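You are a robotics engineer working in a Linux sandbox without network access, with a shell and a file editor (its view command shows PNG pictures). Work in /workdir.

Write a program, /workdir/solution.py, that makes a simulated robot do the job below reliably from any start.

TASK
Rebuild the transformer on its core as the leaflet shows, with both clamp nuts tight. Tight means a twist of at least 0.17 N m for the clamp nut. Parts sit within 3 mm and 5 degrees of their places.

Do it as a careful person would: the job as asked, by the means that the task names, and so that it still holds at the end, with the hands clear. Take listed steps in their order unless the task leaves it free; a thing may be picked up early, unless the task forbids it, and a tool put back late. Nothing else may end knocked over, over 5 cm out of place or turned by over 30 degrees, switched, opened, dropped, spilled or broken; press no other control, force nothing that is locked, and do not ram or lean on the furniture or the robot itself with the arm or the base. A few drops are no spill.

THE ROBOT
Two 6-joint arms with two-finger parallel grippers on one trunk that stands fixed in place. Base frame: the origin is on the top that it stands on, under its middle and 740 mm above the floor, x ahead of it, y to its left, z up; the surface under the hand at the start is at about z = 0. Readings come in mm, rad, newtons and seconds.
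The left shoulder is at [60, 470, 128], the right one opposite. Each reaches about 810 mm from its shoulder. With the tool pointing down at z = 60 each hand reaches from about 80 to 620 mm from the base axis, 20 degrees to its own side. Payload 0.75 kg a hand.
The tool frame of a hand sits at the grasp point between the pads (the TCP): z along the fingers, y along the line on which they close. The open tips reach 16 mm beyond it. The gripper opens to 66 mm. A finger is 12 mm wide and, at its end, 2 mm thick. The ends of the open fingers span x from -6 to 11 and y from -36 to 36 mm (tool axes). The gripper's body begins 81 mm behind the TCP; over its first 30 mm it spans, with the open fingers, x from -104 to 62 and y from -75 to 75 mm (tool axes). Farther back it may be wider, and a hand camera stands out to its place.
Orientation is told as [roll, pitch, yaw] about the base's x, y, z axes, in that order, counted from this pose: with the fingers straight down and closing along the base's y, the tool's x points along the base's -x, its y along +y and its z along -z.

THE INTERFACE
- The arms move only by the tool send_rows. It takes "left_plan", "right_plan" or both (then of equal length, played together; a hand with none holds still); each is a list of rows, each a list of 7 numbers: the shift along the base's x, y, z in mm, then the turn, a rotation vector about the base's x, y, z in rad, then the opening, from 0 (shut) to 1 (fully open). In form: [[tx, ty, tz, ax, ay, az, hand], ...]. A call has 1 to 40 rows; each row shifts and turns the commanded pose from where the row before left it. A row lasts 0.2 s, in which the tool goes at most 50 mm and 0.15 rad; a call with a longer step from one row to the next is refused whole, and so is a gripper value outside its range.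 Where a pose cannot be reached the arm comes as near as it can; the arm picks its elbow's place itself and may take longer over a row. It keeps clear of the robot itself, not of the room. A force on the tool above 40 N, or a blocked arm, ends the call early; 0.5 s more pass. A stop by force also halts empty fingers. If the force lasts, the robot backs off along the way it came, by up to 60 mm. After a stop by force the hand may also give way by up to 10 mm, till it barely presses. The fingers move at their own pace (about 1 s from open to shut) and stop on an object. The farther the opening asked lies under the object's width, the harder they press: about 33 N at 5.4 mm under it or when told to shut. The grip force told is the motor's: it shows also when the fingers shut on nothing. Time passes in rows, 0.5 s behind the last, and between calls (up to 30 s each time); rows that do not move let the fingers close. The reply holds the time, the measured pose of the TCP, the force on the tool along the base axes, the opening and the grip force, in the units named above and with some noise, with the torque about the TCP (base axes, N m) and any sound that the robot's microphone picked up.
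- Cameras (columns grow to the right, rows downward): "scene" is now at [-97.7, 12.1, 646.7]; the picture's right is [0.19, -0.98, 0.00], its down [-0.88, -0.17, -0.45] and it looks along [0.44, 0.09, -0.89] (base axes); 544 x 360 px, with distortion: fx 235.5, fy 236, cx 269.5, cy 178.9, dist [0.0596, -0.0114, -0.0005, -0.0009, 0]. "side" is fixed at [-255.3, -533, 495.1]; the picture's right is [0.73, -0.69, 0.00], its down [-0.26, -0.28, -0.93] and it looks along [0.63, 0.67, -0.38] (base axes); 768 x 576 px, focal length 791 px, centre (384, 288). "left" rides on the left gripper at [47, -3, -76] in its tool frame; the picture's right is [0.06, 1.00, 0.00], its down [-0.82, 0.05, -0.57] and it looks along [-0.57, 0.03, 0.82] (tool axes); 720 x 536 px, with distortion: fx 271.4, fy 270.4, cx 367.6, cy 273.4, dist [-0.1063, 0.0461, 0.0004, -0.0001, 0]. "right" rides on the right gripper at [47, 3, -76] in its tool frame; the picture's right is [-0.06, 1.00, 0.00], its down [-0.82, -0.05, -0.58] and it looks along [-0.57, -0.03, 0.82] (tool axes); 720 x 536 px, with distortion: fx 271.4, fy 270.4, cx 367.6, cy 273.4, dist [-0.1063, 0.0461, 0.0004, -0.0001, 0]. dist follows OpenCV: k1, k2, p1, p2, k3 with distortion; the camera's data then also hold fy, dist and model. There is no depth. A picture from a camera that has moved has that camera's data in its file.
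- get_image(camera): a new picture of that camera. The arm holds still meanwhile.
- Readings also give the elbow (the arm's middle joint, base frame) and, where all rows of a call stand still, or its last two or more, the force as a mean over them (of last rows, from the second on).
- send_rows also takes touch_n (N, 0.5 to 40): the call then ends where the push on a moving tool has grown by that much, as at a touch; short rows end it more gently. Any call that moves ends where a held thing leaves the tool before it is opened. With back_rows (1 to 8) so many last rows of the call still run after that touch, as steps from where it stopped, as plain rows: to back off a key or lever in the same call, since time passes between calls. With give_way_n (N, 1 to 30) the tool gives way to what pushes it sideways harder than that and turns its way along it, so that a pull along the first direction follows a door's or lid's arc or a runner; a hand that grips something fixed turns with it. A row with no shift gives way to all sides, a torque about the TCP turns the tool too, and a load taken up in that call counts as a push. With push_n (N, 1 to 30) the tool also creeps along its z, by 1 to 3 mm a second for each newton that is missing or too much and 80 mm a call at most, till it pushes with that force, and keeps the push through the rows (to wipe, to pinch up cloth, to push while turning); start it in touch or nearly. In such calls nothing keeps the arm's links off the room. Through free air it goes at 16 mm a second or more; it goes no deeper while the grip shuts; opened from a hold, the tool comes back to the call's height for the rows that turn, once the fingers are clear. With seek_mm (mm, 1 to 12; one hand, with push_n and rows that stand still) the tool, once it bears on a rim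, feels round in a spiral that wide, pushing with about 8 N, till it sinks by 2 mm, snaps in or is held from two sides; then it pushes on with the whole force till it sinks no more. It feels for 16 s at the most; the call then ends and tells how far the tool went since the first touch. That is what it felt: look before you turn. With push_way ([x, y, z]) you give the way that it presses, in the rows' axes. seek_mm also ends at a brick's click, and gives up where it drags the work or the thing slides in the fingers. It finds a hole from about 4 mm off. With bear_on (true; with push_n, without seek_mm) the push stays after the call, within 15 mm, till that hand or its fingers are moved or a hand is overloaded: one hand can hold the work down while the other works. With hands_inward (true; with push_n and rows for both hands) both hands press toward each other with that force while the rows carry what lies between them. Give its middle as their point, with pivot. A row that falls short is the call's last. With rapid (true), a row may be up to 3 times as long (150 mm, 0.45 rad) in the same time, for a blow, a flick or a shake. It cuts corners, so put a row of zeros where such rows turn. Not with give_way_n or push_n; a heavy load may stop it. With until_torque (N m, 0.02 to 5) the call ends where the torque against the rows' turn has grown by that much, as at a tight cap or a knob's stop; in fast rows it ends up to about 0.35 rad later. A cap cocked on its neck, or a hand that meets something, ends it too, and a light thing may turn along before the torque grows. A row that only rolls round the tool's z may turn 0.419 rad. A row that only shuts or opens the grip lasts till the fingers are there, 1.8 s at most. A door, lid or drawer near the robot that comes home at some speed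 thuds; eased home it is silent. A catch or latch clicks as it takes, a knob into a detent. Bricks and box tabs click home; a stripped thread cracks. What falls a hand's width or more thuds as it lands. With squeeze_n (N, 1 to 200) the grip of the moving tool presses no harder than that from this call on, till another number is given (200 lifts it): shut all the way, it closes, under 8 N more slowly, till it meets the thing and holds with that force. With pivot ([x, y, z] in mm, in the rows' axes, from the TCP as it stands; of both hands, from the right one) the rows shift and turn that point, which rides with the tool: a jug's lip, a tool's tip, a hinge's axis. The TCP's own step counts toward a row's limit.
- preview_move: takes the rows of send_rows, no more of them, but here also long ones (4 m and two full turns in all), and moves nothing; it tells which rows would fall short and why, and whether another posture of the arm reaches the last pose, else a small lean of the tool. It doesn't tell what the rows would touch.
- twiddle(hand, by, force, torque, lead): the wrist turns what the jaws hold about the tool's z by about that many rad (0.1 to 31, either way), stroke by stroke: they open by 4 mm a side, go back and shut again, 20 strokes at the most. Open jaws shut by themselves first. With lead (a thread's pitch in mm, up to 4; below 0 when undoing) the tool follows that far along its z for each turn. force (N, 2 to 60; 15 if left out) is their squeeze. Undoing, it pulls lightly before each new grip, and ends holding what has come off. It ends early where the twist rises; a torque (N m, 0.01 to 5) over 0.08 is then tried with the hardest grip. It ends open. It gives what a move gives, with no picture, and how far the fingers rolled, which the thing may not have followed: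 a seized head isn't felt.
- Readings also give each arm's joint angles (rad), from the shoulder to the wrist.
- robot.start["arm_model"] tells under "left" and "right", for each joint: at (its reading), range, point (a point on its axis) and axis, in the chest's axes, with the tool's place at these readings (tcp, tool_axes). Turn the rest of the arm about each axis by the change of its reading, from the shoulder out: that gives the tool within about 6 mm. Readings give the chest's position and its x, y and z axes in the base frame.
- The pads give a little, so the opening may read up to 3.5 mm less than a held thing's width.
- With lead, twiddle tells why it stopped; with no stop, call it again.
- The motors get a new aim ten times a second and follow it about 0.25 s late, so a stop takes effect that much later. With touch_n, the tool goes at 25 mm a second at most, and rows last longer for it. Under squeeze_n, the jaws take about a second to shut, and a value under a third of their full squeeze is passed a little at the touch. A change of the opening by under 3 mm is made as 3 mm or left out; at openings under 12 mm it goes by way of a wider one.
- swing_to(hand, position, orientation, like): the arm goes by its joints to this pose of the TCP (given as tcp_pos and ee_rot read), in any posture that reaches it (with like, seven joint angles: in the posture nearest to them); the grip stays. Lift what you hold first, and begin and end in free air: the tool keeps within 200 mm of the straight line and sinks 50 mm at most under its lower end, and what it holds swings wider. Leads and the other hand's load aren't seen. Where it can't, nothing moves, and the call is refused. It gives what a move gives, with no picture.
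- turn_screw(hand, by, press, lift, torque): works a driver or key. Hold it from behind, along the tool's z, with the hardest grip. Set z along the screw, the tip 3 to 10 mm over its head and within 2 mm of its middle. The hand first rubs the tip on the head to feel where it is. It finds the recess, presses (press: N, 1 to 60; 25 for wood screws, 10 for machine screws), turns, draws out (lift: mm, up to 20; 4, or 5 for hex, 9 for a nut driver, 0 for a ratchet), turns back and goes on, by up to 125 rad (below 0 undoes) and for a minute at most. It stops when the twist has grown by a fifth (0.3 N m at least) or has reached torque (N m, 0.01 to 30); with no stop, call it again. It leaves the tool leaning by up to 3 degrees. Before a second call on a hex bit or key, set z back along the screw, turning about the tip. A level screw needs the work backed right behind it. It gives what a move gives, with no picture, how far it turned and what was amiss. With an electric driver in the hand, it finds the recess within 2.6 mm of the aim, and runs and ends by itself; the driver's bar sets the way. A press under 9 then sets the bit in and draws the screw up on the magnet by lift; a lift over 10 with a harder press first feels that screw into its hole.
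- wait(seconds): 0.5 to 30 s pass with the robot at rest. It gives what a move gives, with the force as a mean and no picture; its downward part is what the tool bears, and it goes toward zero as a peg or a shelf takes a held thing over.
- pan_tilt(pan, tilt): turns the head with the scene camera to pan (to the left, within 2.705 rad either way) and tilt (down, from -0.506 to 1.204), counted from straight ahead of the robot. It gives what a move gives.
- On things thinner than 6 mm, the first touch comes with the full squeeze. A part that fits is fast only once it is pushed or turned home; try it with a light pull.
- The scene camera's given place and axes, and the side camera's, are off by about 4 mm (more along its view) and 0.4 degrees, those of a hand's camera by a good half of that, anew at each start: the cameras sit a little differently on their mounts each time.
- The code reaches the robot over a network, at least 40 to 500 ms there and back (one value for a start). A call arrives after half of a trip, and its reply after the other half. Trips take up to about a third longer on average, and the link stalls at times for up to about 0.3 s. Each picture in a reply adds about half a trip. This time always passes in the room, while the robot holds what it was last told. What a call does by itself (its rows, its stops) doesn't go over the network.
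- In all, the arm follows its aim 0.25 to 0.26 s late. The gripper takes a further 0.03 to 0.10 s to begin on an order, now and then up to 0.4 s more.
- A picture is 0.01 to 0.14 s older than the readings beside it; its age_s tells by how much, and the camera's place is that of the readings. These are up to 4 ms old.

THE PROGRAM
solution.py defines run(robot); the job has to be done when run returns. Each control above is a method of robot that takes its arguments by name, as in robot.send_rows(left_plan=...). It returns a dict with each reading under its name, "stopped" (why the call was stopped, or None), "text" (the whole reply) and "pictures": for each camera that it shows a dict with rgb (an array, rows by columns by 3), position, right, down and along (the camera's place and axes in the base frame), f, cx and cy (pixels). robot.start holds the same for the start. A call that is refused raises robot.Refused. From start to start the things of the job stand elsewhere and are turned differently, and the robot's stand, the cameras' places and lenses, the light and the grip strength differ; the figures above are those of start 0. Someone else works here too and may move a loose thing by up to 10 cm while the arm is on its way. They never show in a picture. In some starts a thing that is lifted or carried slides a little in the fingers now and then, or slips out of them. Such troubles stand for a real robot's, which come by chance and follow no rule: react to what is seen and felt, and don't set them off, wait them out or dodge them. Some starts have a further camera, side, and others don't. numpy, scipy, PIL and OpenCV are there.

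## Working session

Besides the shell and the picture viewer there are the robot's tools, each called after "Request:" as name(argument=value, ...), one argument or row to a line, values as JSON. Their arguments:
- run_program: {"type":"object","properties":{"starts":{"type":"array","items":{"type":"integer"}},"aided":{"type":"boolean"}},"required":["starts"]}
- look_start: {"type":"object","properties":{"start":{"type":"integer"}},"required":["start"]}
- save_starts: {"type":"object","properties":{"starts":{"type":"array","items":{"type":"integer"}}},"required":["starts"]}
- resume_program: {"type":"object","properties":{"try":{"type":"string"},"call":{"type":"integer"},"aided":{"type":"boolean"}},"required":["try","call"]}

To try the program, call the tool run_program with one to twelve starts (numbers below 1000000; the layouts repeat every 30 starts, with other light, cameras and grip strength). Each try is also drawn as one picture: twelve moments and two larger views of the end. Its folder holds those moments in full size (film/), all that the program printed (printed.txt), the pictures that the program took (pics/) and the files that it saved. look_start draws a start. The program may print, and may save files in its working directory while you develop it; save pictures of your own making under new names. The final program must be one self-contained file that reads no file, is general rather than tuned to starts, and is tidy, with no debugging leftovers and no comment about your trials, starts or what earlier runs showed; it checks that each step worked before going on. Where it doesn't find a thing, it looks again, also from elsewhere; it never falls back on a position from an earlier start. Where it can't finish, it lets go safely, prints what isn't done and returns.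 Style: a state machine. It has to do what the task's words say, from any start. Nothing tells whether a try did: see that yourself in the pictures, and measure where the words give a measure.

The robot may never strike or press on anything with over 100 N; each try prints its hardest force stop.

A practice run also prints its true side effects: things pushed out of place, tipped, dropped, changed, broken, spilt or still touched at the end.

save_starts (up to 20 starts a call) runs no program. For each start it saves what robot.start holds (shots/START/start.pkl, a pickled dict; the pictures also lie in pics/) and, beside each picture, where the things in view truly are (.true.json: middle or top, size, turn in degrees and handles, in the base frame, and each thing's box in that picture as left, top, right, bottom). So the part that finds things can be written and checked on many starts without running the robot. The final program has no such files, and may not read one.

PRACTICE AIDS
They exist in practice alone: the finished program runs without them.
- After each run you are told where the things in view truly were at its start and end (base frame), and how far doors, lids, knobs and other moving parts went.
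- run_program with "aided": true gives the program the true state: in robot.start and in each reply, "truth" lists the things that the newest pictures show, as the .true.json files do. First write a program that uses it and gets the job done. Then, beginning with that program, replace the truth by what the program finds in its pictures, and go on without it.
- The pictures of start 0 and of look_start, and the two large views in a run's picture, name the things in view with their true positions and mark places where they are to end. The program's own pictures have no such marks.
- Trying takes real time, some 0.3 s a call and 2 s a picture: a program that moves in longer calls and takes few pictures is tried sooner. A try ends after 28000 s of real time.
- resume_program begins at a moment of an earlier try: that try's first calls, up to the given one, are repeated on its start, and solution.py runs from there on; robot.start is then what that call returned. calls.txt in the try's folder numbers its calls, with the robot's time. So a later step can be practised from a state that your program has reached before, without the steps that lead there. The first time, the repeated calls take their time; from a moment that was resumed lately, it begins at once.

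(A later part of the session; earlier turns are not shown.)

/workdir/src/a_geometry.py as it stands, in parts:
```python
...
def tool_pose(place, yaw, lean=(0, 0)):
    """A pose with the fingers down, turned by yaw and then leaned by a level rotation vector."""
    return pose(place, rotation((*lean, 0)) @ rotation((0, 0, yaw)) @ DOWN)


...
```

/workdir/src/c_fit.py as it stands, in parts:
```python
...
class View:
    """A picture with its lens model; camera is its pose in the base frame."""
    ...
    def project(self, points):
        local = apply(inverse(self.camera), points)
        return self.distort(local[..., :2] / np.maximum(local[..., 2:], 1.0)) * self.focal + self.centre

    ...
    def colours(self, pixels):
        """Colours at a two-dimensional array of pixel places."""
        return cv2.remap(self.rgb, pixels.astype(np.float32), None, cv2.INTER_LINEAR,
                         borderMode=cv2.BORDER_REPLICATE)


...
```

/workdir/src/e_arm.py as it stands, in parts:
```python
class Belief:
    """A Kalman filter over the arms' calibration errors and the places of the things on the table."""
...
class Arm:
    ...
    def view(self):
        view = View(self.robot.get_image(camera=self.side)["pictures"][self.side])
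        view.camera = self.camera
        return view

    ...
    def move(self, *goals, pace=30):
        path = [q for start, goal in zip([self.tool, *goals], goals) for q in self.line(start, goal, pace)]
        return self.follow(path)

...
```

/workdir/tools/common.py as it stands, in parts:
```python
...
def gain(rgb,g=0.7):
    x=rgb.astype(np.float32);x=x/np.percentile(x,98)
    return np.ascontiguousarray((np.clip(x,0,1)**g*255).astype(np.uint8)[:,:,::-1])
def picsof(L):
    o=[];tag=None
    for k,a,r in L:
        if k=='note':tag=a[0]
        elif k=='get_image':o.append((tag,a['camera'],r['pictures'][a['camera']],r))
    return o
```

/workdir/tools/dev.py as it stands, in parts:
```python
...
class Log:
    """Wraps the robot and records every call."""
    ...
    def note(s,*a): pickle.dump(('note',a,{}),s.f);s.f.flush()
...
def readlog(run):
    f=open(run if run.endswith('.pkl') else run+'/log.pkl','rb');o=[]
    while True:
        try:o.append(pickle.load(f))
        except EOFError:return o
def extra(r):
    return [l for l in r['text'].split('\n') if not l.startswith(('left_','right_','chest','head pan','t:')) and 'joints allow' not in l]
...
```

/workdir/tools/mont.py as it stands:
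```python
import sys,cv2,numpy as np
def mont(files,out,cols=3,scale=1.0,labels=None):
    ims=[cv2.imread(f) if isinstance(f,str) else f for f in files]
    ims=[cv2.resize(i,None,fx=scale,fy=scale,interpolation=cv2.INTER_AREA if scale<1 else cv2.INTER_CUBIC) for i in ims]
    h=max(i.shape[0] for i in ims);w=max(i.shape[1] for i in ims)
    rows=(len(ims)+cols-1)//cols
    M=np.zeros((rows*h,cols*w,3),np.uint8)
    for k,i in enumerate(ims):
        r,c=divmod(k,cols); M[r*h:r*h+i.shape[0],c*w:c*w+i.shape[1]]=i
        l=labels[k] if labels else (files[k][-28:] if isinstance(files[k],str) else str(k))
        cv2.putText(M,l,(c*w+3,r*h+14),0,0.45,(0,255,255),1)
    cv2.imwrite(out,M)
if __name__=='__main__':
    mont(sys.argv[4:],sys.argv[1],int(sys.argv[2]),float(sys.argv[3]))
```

```bash
cd /workdir && grep -n -e yoke -e 'False' -e stopped runs/013_start10/printed.txt | cut -c1-220 | head -8; python3 - <<'E'
import sys;sys.path.insert(0,'tools')
from lib import *
L=readlog('runs/013_start10');last=None
for n,(k,kw,r) in enumerate(L):
    y=[t['centre'] for t in r.get('truth',[]) if t['name']=='iron yoke']
    if y and y!=last:print(n,k,y);last=y
f=sorted(glob.glob('runs/013_start10/v*.png'));y=[x for x in f if 'yoke' in x];n=[x for x in f if 'nut' in x]
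P=sorted(glob.glob('runs/013_start10/pics/*left.png'))
ims=[cv2.imread(x) for x in(y[0],y[1],n[1],f[-1],f[-2])]+[gain(cv2.imread(P[-20])[:,:,::-1],0.6)]
mont([i[40:440,120:620] for i in ims],'view/m1.png',3,0.8)
E
```

```text
53:16 sight yoke score 0.41 n 182 chi 13.5 innov [-16.06 -16.24  -0.15  -0.02  -0.04   2.21] resid [-16.06 -16.24  -0.15  -0.02  -0.04   2.21]
55:17 sight yoke score 0.08 n 170 chi 16.1 innov [ -4.18 -24.3    0.14  -0.03   0.    -0.19] resid [ -4.18 -24.3    0.14  -0.03   0.    -0.19]
58:  nudge False 3 calls [ 0.12  3.84 -8.41] [1.21 0.05 0.8 ]
61:18 inhand yoke score 0.05 n 102 [-0.45  0.95  0.56 -0.31  0.32 -0.23]
65:20 inhand yoke score 0.44 n 91 [-0.81 -0.24 -0.53  0.07 -1.24 -0.24]
70:22 inhand yoke score 0.55 n 92 [-0.33  2.66  0.72 -0.97 -0.08 -0.1 ]
75:24 inhand yoke score 0.60 n 91 [ 0.25  1.68  0.99 -0.58  0.03 -0.06]
81:26 inhand yoke score 0.35 n 92 [ 0.04 -1.72 -1.42  0.55 -0.16  0.25]
0 start [[45.0, 186.0, 8.0]]
54 send_rows [[26.0, 167.0, 8.0]]
55 get_image [[6.0, 148.0, 8.0]]
56 send_rows [[-14.0, 129.0, 8.0]]
60 send_rows [[-13.0, 128.0, 8.0]]
62 send_rows [[-13.0, 127.0, 8.0]]
63 send_rows [[-13.0, 129.0, 8.0]]
```

View /workdir/view/m1.png

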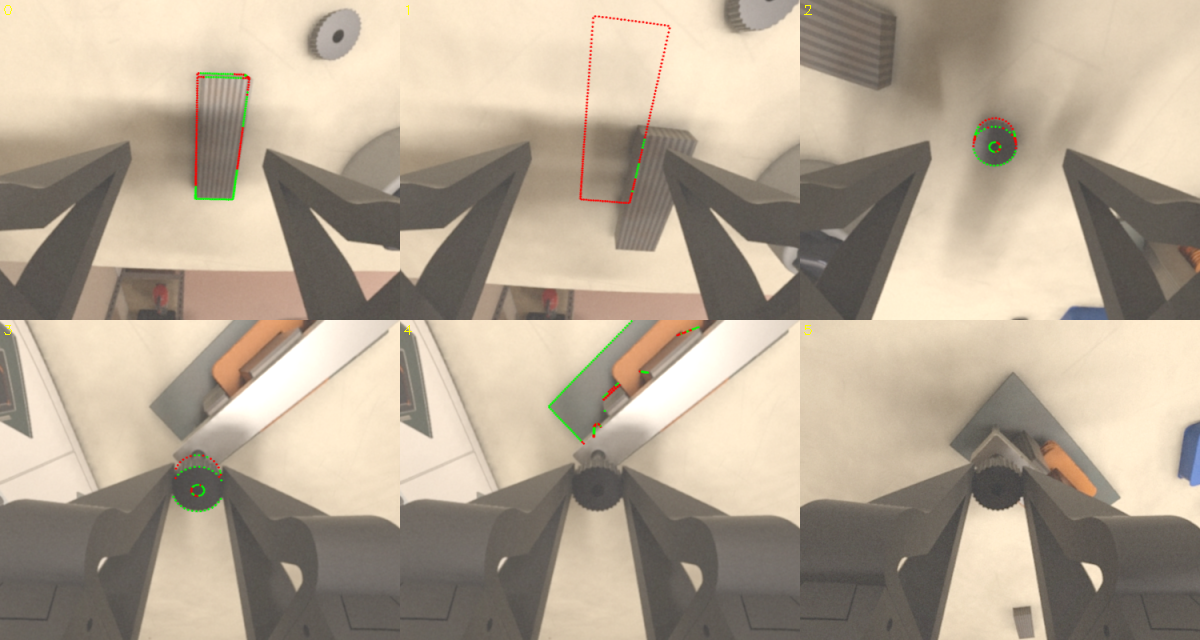

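```bash
cd /workdir && cat > solution.py <<'E'
import sys; sys.path.insert(0,'/workdir/tools')
from lib import *
def run(robot):
    robot=Log(robot);B=Belief();arms=[Arm(robot,h,B) for h in('left','right')]
    park=lambda a:tool_pose((280,0.96*a.chain.shoulder[1],230),0)
    for a in arms:a.move(park(a))
    robot.note('scene');robot.get_image(camera='scene')
    for a in arms:
        sg=-np.sign(a.chain.shoulder[1])
        for R,az in((300,45),(480,45),(450,75)):
            az=sg*rad(az);a.move(tool_pose((60+R*math.cos(az),a.chain.shoulder[1]+R*math.sin(az),245),az));robot.note('survey');a.view()
            if extra(a.reply):print(extra(a.reply))
        a.move(park(a))
E
```

```text
(no output)
```

Request:
run_program(
  starts=[30,31,32,33,34,35,36,37,38,39,40,41],
  aided=true,
)

```text
start 30: the program ran to its end; ended at 32 s after 17 calls; force stops 0; side effects: none; picture: runs/014_start30/film.png
truly, at the start (base frame, mm): transformer core middle [378.0, 6.0, 53.0], turned -99.0 degrees; bare winding middle [185.0, 239.0, 10.0], turned -40.0 degrees; taped winding middle [203.0, 6.0, 10.0], turned 174.0 degrees; iron yoke middle [364.0, 213.0, 8.0], turned -132.0 degrees; clamp bar middle [468.0, 90.0, 5.0], turned -90.0 degrees; small iron shunt middle [260.0, 122.0, 5.0], turned 100.0 degrees; small iron shunt middle [440.0, -139.0, 5.0], turned -158.0 degrees; clamp nut middle [443.0, -211.0, 7.0], turned 48.0 degrees; clamp nut middle [257.0, -84.0, 7.0], turned -138.0 degrees; leaflet middle [665.0, 39.0, 133.0], turned -89.0 degrees
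truly, at the end (base frame, mm): transformer core middle [378.0, 6.0, 53.0], turned -99.0 degrees; bare winding middle [185.0, 239.0, 10.0], turned -40.0 degrees; taped winding middle [203.0, 6.0, 10.0], turned 174.0 degrees; iron yoke middle [364.0, 213.0, 8.0], turned -132.0 degrees; clamp bar middle [468.0, 90.0, 5.0], turned -90.0 degrees; small iron shunt middle [260.0, 122.0, 5.0], turned 100.0 degrees; small iron shunt middle [440.0, -139.0, 5.0], turned -158.0 degrees; clamp nut middle [443.0, -211.0, 7.0], turned 48.0 degrees; clamp nut middle [257.0, -84.0, 7.0], turned -138.0 degrees

start 31: the program ran to its end; ended at 28 s after 17 calls; force stops 0; side effects: none; picture: runs/014_start31/film.png
truly, at the start (base frame, mm): transformer core middle [229.0, 151.0, 53.0], turned -100.0 degrees; bare winding middle [452.0, 261.0, 10.0], turned -57.0 degrees; taped winding middle [228.0, -154.0, 10.0], turned 176.0 degrees; iron yoke middle [361.0, 118.0, 8.0], turned 75.0 degrees; clamp bar middle [484.0, 21.0, 5.0], turned 116.0 degrees; small iron shunt middle [491.0, -163.0, 5.0], turned 134.0 degrees; small iron shunt middle [406.0, -157.0, 5.0], turned 158.0 degrees; clamp nut middle [400.0, -22.0, 7.0], turned -3.0 degrees; clamp nut middle [287.0, -83.0, 7.0], turned -119.0 degrees; leaflet middle [671.0, 47.0, 133.0], turned -90.0 degrees
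truly, at the end (base frame, mm): transformer core middle [229.0, 151.0, 53.0], turned -100.0 degrees; bare winding middle [452.0, 261.0, 10.0], turned -57.0 degrees; taped winding middle [228.0, -154.0, 10.0], turned 176.0 degrees; iron yoke middle [361.0, 118.0, 8.0], turned 75.0 degrees; clamp bar middle [484.0, 21.0, 5.0], turned 116.0 degrees; small iron shunt middle [491.0, -163.0, 5.0], turned 134.0 degrees; small iron shunt middle [406.0, -157.0, 5.0], turned 158.0 degrees; clamp nut middle [400.0, -22.0, 7.0], turned -3.0 degrees; clamp nut middle [287.0, -83.0, 7.0], turned -119.0 degrees

start 32: the program ran to its end; ended at 35 s after 17 calls; force stops 0; side effects: none; picture: runs/014_start32/film.png
truly, at the start (base frame, mm): transformer core middle [299.0, 0.0, 53.0], turned -21.0 degrees; bare winding middle [289.0, 270.0, 10.0], turned 89.0 degrees; taped winding middle [325.0, -157.0, 10.0], turned 153.0 degrees; iron yoke middle [413.0, 276.0, 8.0], turned 43.0 degrees; clamp bar middle [464.0, 48.0, 5.0], turned -84.0 degrees; small iron shunt middle [317.0, -267.0, 5.0], turned -66.0 degrees; small iron shunt middle [514.0, -195.0, 5.0], turned -131.0 degrees; clamp nut middle [335.0, 198.0, 7.0], turned -46.0 degrees; clamp nut middle [233.0, -109.0, 7.0], turned -4.0 degrees; leaflet middle [654.0, 57.0, 133.0], turned -88.0 degrees
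truly, at the end (base frame, mm): transformer core middle [299.0, 0.0, 53.0], turned -21.0 degrees; bare winding middle [289.0, 270.0, 10.0], turned 89.0 degrees; taped winding middle [325.0, -157.0, 10.0], turned 153.0 degrees; iron yoke middle [413.0, 276.0, 8.0], turned 43.0 degrees; clamp bar middle [464.0, 48.0, 5.0], turned -84.0 degrees; small iron shunt middle [317.0, -267.0, 5.0], turned -66.0 degrees; small iron shunt middle [514.0, -195.0, 5.0], turned -131.0 degrees; clamp nut middle [335.0, 198.0, 7.0], turned -46.0 degrees; clamp nut middle [233.0, -109.0, 7.0], turned -4.0 degrees

start 33: the program ran to its end; ended at 29 s after 17 calls; force stops 0; side effects: none; picture: runs/014_start33/film.png
truly, at the start (base frame, mm): transformer core middle [301.0, 23.0, 53.0], turned -178.0 degrees; bare winding middle [376.0, 168.0, 10.0], turned -32.0 degrees; taped winding middle [389.0, -149.0, 10.0], turned -169.0 degrees; iron yoke middle [530.0, 16.0, 8.0], turned 82.0 degrees; clamp bar middle [444.0, 21.0, 5.0], turned -94.0 degrees; small iron shunt middle [259.0, -252.0, 5.0], turned 104.0 degrees; small iron shunt middle [483.0, -103.0, 5.0], turned 54.0 degrees; clamp nut middle [227.0, 102.0, 7.0], turned -104.0 degrees; clamp nut middle [152.0, 16.0, 7.0], turned -13.0 degrees; leaflet middle [676.0, 102.0, 133.0], turned -88.0 degrees
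truly, at the end (base frame, mm): transformer core middle [301.0, 23.0, 53.0], turned -178.0 degrees; bare winding middle [376.0, 168.0, 10.0], turned -32.0 degrees; taped winding middle [389.0, -149.0, 10.0], turned -169.0 degrees; iron yoke middle [530.0, 16.0, 8.0], turned 82.0 degrees; clamp bar middle [444.0, 21.0, 5.0], turned -94.0 degrees; small iron shunt middle [259.0, -252.0, 5.0], turned 104.0 degrees; small iron shunt middle [483.0, -103.0, 5.0], turned 54.0 degrees; clamp nut middle [227.0, 102.0, 7.0], turned -104.0 degrees; clamp nut middle [152.0, 16.0, 7.0], turned -13.0 degrees

start 34: the program ran to its end; ended at 32 s after 17 calls; force stops 0; side effects: none; picture: runs/014_start34/film.png
truly, at the start (base frame, mm): transformer core middle [119.0, 184.0, 53.0], turned 154.0 degrees; bare winding middle [332.0, 239.0, 10.0], turned -144.0 degrees; taped winding middle [243.0, -172.0, 10.0], turned -27.0 degrees; iron yoke middle [142.0, 14.0, 8.0], turned -112.0 degrees; clamp bar middle [379.0, 58.0, 5.0], turned -99.0 degrees; small iron shunt middle [56.0, -87.0, 5.0], turned 60.0 degrees; small iron shunt middle [304.0, -73.0, 5.0], turned -122.0 degrees; clamp nut middle [404.0, 206.0, 7.0], turned 82.0 degrees; clamp nut middle [389.0, -207.0, 7.0], turned -54.0 degrees; leaflet middle [538.0, 57.0, 133.0], turned -90.0 degrees
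truly, at the end (base frame, mm): transformer core middle [119.0, 184.0, 53.0], turned 154.0 degrees; bare winding middle [332.0, 239.0, 10.0], turned -144.0 degrees; taped winding middle [243.0, -172.0, 10.0], turned -27.0 degrees; iron yoke middle [142.0, 14.0, 8.0], turned -112.0 degrees; clamp bar middle [379.0, 58.0, 5.0], turned -99.0 degrees; small iron shunt middle [56.0, -87.0, 5.0], turned 60.0 degrees; small iron shunt middle [304.0, -73.0, 5.0], turned -122.0 degrees; clamp nut middle [404.0, 206.0, 7.0], turned 82.0 degrees; clamp nut middle [389.0, -207.0, 7.0], turned -54.0 degrees

start 35: the program ran to its end; ended at 28 s after 17 calls; force stops 0; side effects: none; picture: runs/014_start35/film.png
truly, at the start (base frame, mm): transformer core middle [391.0, 15.0, 53.0], turned 81.0 degrees; bare winding middle [419.0, 222.0, 10.0], turned 86.0 degrees; taped winding middle [202.0, -103.0, 10.0], turned -105.0 degrees; iron yoke middle [290.0, 232.0, 8.0], turned 137.0 degrees; clamp bar middle [523.0, 203.0, 5.0], turned 93.0 degrees; small iron shunt middle [284.0, -103.0, 5.0], turned 82.0 degrees; small iron shunt middle [358.0, -303.0, 5.0], turned 152.0 degrees; clamp nut middle [223.0, 62.0, 7.0], turned -82.0 degrees; clamp nut middle [419.0, -242.0, 7.0], turned -168.0 degrees; leaflet middle [605.0, -137.0, 133.0], turned -87.0 degrees
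truly, at the end (base frame, mm): transformer core middle [391.0, 15.0, 53.0], turned 81.0 degrees; bare winding middle [419.0, 222.0, 10.0], turned 86.0 degrees; taped winding middle [202.0, -103.0, 10.0], turned -105.0 degrees; iron yoke middle [290.0, 232.0, 8.0], turned 137.0 degrees; clamp bar middle [523.0, 203.0, 5.0], turned 93.0 degrees; small iron shunt middle [284.0, -103.0, 5.0], turned 82.0 degrees; small iron shunt middle [358.0, -303.0, 5.0], turned 152.0 degrees; clamp nut middle [223.0, 62.0, 7.0], turned -82.0 degrees; clamp nut middle [419.0, -242.0, 7.0], turned -168.0 degrees

start 36: the program ran to its end; ended at 30 s after 17 calls; force stops 0; side effects: none; picture: runs/014_start36/film.png
truly, at the start (base frame, mm): transformer core middle [214.0, 305.0, 53.0], turned -61.0 degrees; bare winding middle [94.0, 158.0, 10.0], turned 177.0 degrees; taped winding middle [340.0, -61.0, 10.0], turned 146.0 degrees; iron yoke middle [222.0, -42.0, 8.0], turned 14.0 degrees; clamp bar middle [321.0, -232.0, 5.0], turned -31.0 degrees; small iron shunt middle [185.0, -247.0, 5.0], turned -179.0 degrees; small iron shunt middle [110.0, -26.0, 5.0], turned -118.0 degrees; clamp nut middle [71.0, -116.0, 7.0], turned 129.0 degrees; clamp nut middle [326.0, 99.0, 7.0], turned -65.0 degrees; leaflet middle [516.0, 81.0, 133.0], turned -90.0 degrees
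truly, at the end (base frame, mm): transformer core middle [214.0, 305.0, 53.0], turned -61.0 degrees; bare winding middle [94.0, 158.0, 10.0], turned 177.0 degrees; taped winding middle [340.0, -61.0, 10.0], turned 146.0 degrees; iron yoke middle [222.0, -42.0, 8.0], turned 14.0 degrees; clamp bar middle [321.0, -232.0, 5.0], turned -31.0 degrees; small iron shunt middle [185.0, -247.0, 5.0], turned -179.0 degrees; small iron shunt middle [110.0, -26.0, 5.0], turned -118.0 degrees; clamp nut middle [71.0, -116.0, 7.0], turned 129.0 degrees; clamp nut middle [326.0, 99.0, 7.0], turned -65.0 degrees

start 37: the program ran to its end; ended at 28 s after 17 calls; force stops 0; side effects: none; picture: runs/014_start37/film.png
truly, at the start (base frame, mm): transformer core middle [388.0, 51.0, 53.0], turned 91.0 degrees; bare winding middle [347.0, 229.0, 10.0], turned 132.0 degrees; taped winding middle [496.0, 103.0, 10.0], turned -167.0 degrees; iron yoke middle [374.0, -107.0, 8.0], turned 101.0 degrees; clamp bar middle [166.0, -40.0, 5.0], turned 76.0 degrees; small iron shunt middle [421.0, -209.0, 5.0], turned -159.0 degrees; small iron shunt middle [276.0, 108.0, 5.0], turned 148.0 degrees; clamp nut middle [497.0, -5.0, 7.0], turned 108.0 degrees; clamp nut middle [430.0, -86.0, 7.0], turned 107.0 degrees; leaflet middle [664.0, 44.0, 133.0], turned -90.0 degrees
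truly, at the end (base frame, mm): transformer core middle [388.0, 51.0, 53.0], turned 91.0 degrees; bare winding middle [347.0, 229.0, 10.0], turned 132.0 degrees; taped winding middle [496.0, 103.0, 10.0], turned -167.0 degrees; iron yoke middle [374.0, -107.0, 8.0], turned 101.0 degrees; clamp bar middle [166.0, -40.0, 5.0], turned 76.0 degrees; small iron shunt middle [421.0, -209.0, 5.0], turned -159.0 degrees; small iron shunt middle [276.0, 108.0, 5.0], turned 148.0 degrees; clamp nut middle [497.0, -5.0, 7.0], turned 108.0 degrees; clamp nut middle [430.0, -86.0, 7.0], turned 107.0 degrees

start 38: the program ran to its end; ended at 32 s after 17 calls; force stops 0; side effects: none; picture: runs/014_start38/film.png
truly, at the start (base frame, mm): transformer core middle [360.0, 44.0, 53.0], turned -93.0 degrees; bare winding middle [376.0, 274.0, 10.0], turned 159.0 degrees; taped winding middle [216.0, -112.0, 10.0], turned -54.0 degrees; iron yoke middle [254.0, 190.0, 8.0], turned -26.0 degrees; clamp bar middle [477.0, 46.0, 5.0], turned -89.0 degrees; small iron shunt middle [274.0, 97.0, 5.0], turned 153.0 degrees; small iron shunt middle [309.0, -76.0, 5.0], turned 81.0 degrees; clamp nut middle [364.0, -88.0, 7.0], turned 2.0 degrees; clamp nut middle [475.0, -121.0, 7.0], turned 12.0 degrees; leaflet middle [632.0, 119.0, 133.0], turned -85.0 degrees
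truly, at the end (base frame, mm): transformer core middle [360.0, 44.0, 53.0], turned -93.0 degrees; bare winding middle [376.0, 274.0, 10.0], turned 159.0 degrees; taped winding middle [216.0, -112.0, 10.0], turned -54.0 degrees; iron yoke middle [254.0, 190.0, 8.0], turned -26.0 degrees; clamp bar middle [477.0, 46.0, 5.0], turned -89.0 degrees; small iron shunt middle [274.0, 97.0, 5.0], turned 153.0 degrees; small iron shunt middle [309.0, -76.0, 5.0], turned 81.0 degrees; clamp nut middle [364.0, -88.0, 7.0], turned 2.0 degrees; clamp nut middle [475.0, -121.0, 7.0], turned 12.0 degrees

start 39: the program ran to its end; ended at 30 s after 17 calls; force stops 0; side effects: none; picture: runs/014_start39/film.png
truly, at the start (base frame, mm): transformer core middle [450.0, 55.0, 53.0], turned -116.0 degrees; bare winding middle [116.0, 131.0, 10.0], turned 14.0 degrees; taped winding middle [324.0, -132.0, 10.0], turned 59.0 degrees; iron yoke middle [305.0, -18.0, 8.0], turned -106.0 degrees; clamp bar middle [140.0, -95.0, 5.0], turned 9.0 degrees; small iron shunt middle [180.0, 26.0, 5.0], turned -15.0 degrees; small iron shunt middle [470.0, -170.0, 5.0], turned -7.0 degrees; clamp nut middle [319.0, 189.0, 7.0], turned -44.0 degrees; clamp nut middle [400.0, -95.0, 7.0], turned -34.0 degrees; leaflet middle [649.0, 88.0, 133.0], turned -92.0 degrees
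truly, at the end (base frame, mm): transformer core middle [450.0, 55.0, 53.0], turned -116.0 degrees; bare winding middle [116.0, 131.0, 10.0], turned 14.0 degrees; taped winding middle [324.0, -132.0, 10.0], turned 59.0 degrees; iron yoke middle [305.0, -18.0, 8.0], turned -106.0 degrees; clamp bar middle [140.0, -95.0, 5.0], turned 9.0 degrees; small iron shunt middle [180.0, 26.0, 5.0], turned -15.0 degrees; small iron shunt middle [470.0, -170.0, 5.0], turned -7.0 degrees; clamp nut middle [319.0, 189.0, 7.0], turned -44.0 degrees; clamp nut middle [400.0, -95.0, 7.0], turned -34.0 degrees

start 40: the program ran to its end; ended at 28 s after 17 calls; force stops 0; side effects: none; picture: runs/014_start40/film.png
truly, at the start (base frame, mm): transformer core middle [294.0, 84.0, 53.0], turned 37.0 degrees; bare winding middle [223.0, 236.0, 10.0], turned -6.0 degrees; taped winding middle [295.0, -91.0, 10.0], turned 11.0 degrees; iron yoke middle [46.0, 186.0, 8.0], turned -180.0 degrees; clamp bar middle [111.0, -29.0, 5.0], turned -105.0 degrees; small iron shunt middle [330.0, -166.0, 5.0], turned -40.0 degrees; small iron shunt middle [362.0, -235.0, 5.0], turned -124.0 degrees; clamp nut middle [99.0, 104.0, 7.0], turned 61.0 degrees; clamp nut middle [217.0, -130.0, 7.0], turned -150.0 degrees; leaflet middle [564.0, 74.0, 133.0], turned -87.0 degrees
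truly, at the end (base frame, mm): transformer core middle [294.0, 84.0, 53.0], turned 37.0 degrees; bare winding middle [223.0, 236.0, 10.0], turned -6.0 degrees; taped winding middle [295.0, -91.0, 10.0], turned 11.0 degrees; iron yoke middle [46.0, 186.0, 8.0], turned -180.0 degrees; clamp bar middle [111.0, -29.0, 5.0], turned -105.0 degrees; small iron shunt middle [330.0, -166.0, 5.0], turned -40.0 degrees; small iron shunt middle [362.0, -235.0, 5.0], turned -124.0 degrees; clamp nut middle [99.0, 104.0, 7.0], turned 61.0 degrees; clamp nut middle [217.0, -130.0, 7.0], turned -150.0 degrees

start 41: the program ran to its end; ended at 34 s after 17 calls; force stops 0; side effects: none; picture: runs/014_start41/film.png
truly, at the start (base frame, mm): transformer core middle [199.0, 36.0, 53.0], turned 120.0 degrees; bare winding middle [382.0, 316.0, 10.0], turned 123.0 degrees; taped winding middle [326.0, -166.0, 10.0], turned -19.0 degrees; iron yoke middle [159.0, 230.0, 8.0], turned -133.0 degrees; clamp bar middle [332.0, -13.0, 5.0], turned 80.0 degrees; small iron shunt middle [242.0, -148.0, 5.0], turned -71.0 degrees; small iron shunt middle [357.0, 113.0, 5.0], turned -179.0 degrees; clamp nut middle [397.0, -53.0, 7.0], turned -139.0 degrees; clamp nut middle [433.0, -239.0, 7.0], turned -33.0 degrees; leaflet middle [614.0, 60.0, 133.0], turned -92.0 degrees
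truly, at the end (base frame, mm): transformer core middle [199.0, 36.0, 53.0], turned 120.0 degrees; bare winding middle [382.0, 316.0, 10.0], turned 123.0 degrees; taped winding middle [326.0, -166.0, 10.0], turned -19.0 degrees; iron yoke middle [159.0, 230.0, 8.0], turned -133.0 degrees; clamp bar middle [332.0, -13.0, 5.0], turned 80.0 degrees; small iron shunt middle [242.0, -148.0, 5.0], turned -71.0 degrees; small iron shunt middle [357.0, 113.0, 5.0], turned -179.0 degrees; clamp nut middle [397.0, -53.0, 7.0], turned -139.0 degrees; clamp nut middle [433.0, -239.0, 7.0], turned -33.0 degrees
```

```bash
cd /workdir && cat > tools/t18.py <<'E'
from lib import *
def ortho(v,z=5,res=2.5):
    x,y=np.meshgrid(np.arange(700,-80,-res),np.arange(480,-480,-res),indexing='ij')
    return v.colours(v.project(np.stack([x,y,0*x+z],-1)))
if __name__=='__main__':
    ims=[]
    for s in (30,33,34,35,36,37,39,41):
        P=picsof(readlog('runs/014_start%d'%s));ims.append(gain(ortho(View(P[0][2])),0.8))
    mont(ims,'view/m1.png',4,1)
E
python3 tools/t18.py
```

```text
(no output)
```

View /workdir/view/m1.png

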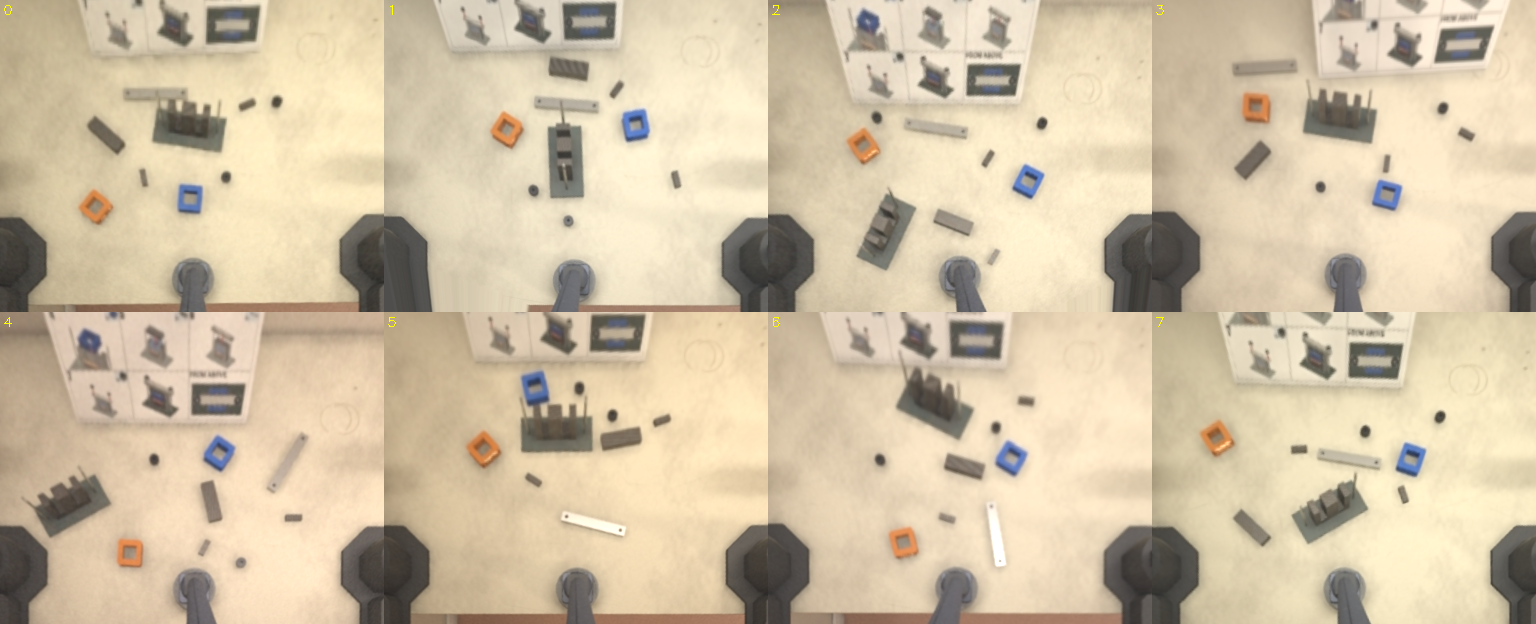

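```bash
cd /workdir && ls && ls src tools runs && wc -l src/* tools/* && cat src/a_geometry.py src/b_shapes.py
```

```text
pics
runs
shots
solution.py
src
start0
tools
view
runs:
003_start0
004_start1
005_start1
006_start10
006_start11
006_start2
006_start25
007_start10
008_start10
009_start10
010_start10
011_start1
012_start10
013_start10
014_start30
014_start31
014_start32
014_start33
014_start34
014_start35
014_start36
014_start37
014_start38
014_start39
014_start40
014_start41

src:
a_geometry.py
b_shapes.py
c_fit.py
d_chain.py
e_arm.py

tools:
__pycache__
ba.py
common.py
dev.py
exp.py
lib.py
mont.py
nutexp.py
plot.py
summ.py
t1.py
t10.py
t11.py
t12.py
t13.py
t14.py
t15.py
t16.py
t17.py
t18.py
t2.py
t3.py
t4.py
t5.py
t6.py
t7.py
t8.py
t9.py
     94 src/a_geometry.py
    139 src/b_shapes.py
    208 src/c_fit.py
     63 src/d_chain.py
    165 src/e_arm.py
      0 tools/__pycache__
     32 tools/ba.py
     29 tools/common.py
     60 tools/dev.py
    112 tools/exp.py
     27 tools/lib.py
     14 tools/mont.py
     16 tools/nutexp.py
     14 tools/plot.py
      9 tools/summ.py
     12 tools/t1.py
     22 tools/t10.py
     24 tools/t11.py
     22 tools/t12.py
     11 tools/t13.py
      9 tools/t14.py
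     19 tools/t15.py
     13 tools/t16.py
     14 tools/t17.py
      9 tools/t18.py
     19 tools/t2.py
     36 tools/t3.py
     11 tools/t4.py
     37 tools/t5.py
     11 tools/t6.py
     18 tools/t7.py
     33 tools/t8.py
     31 tools/t9.py
   1333 totalwc: tools/__pycache__: Is a directory
```

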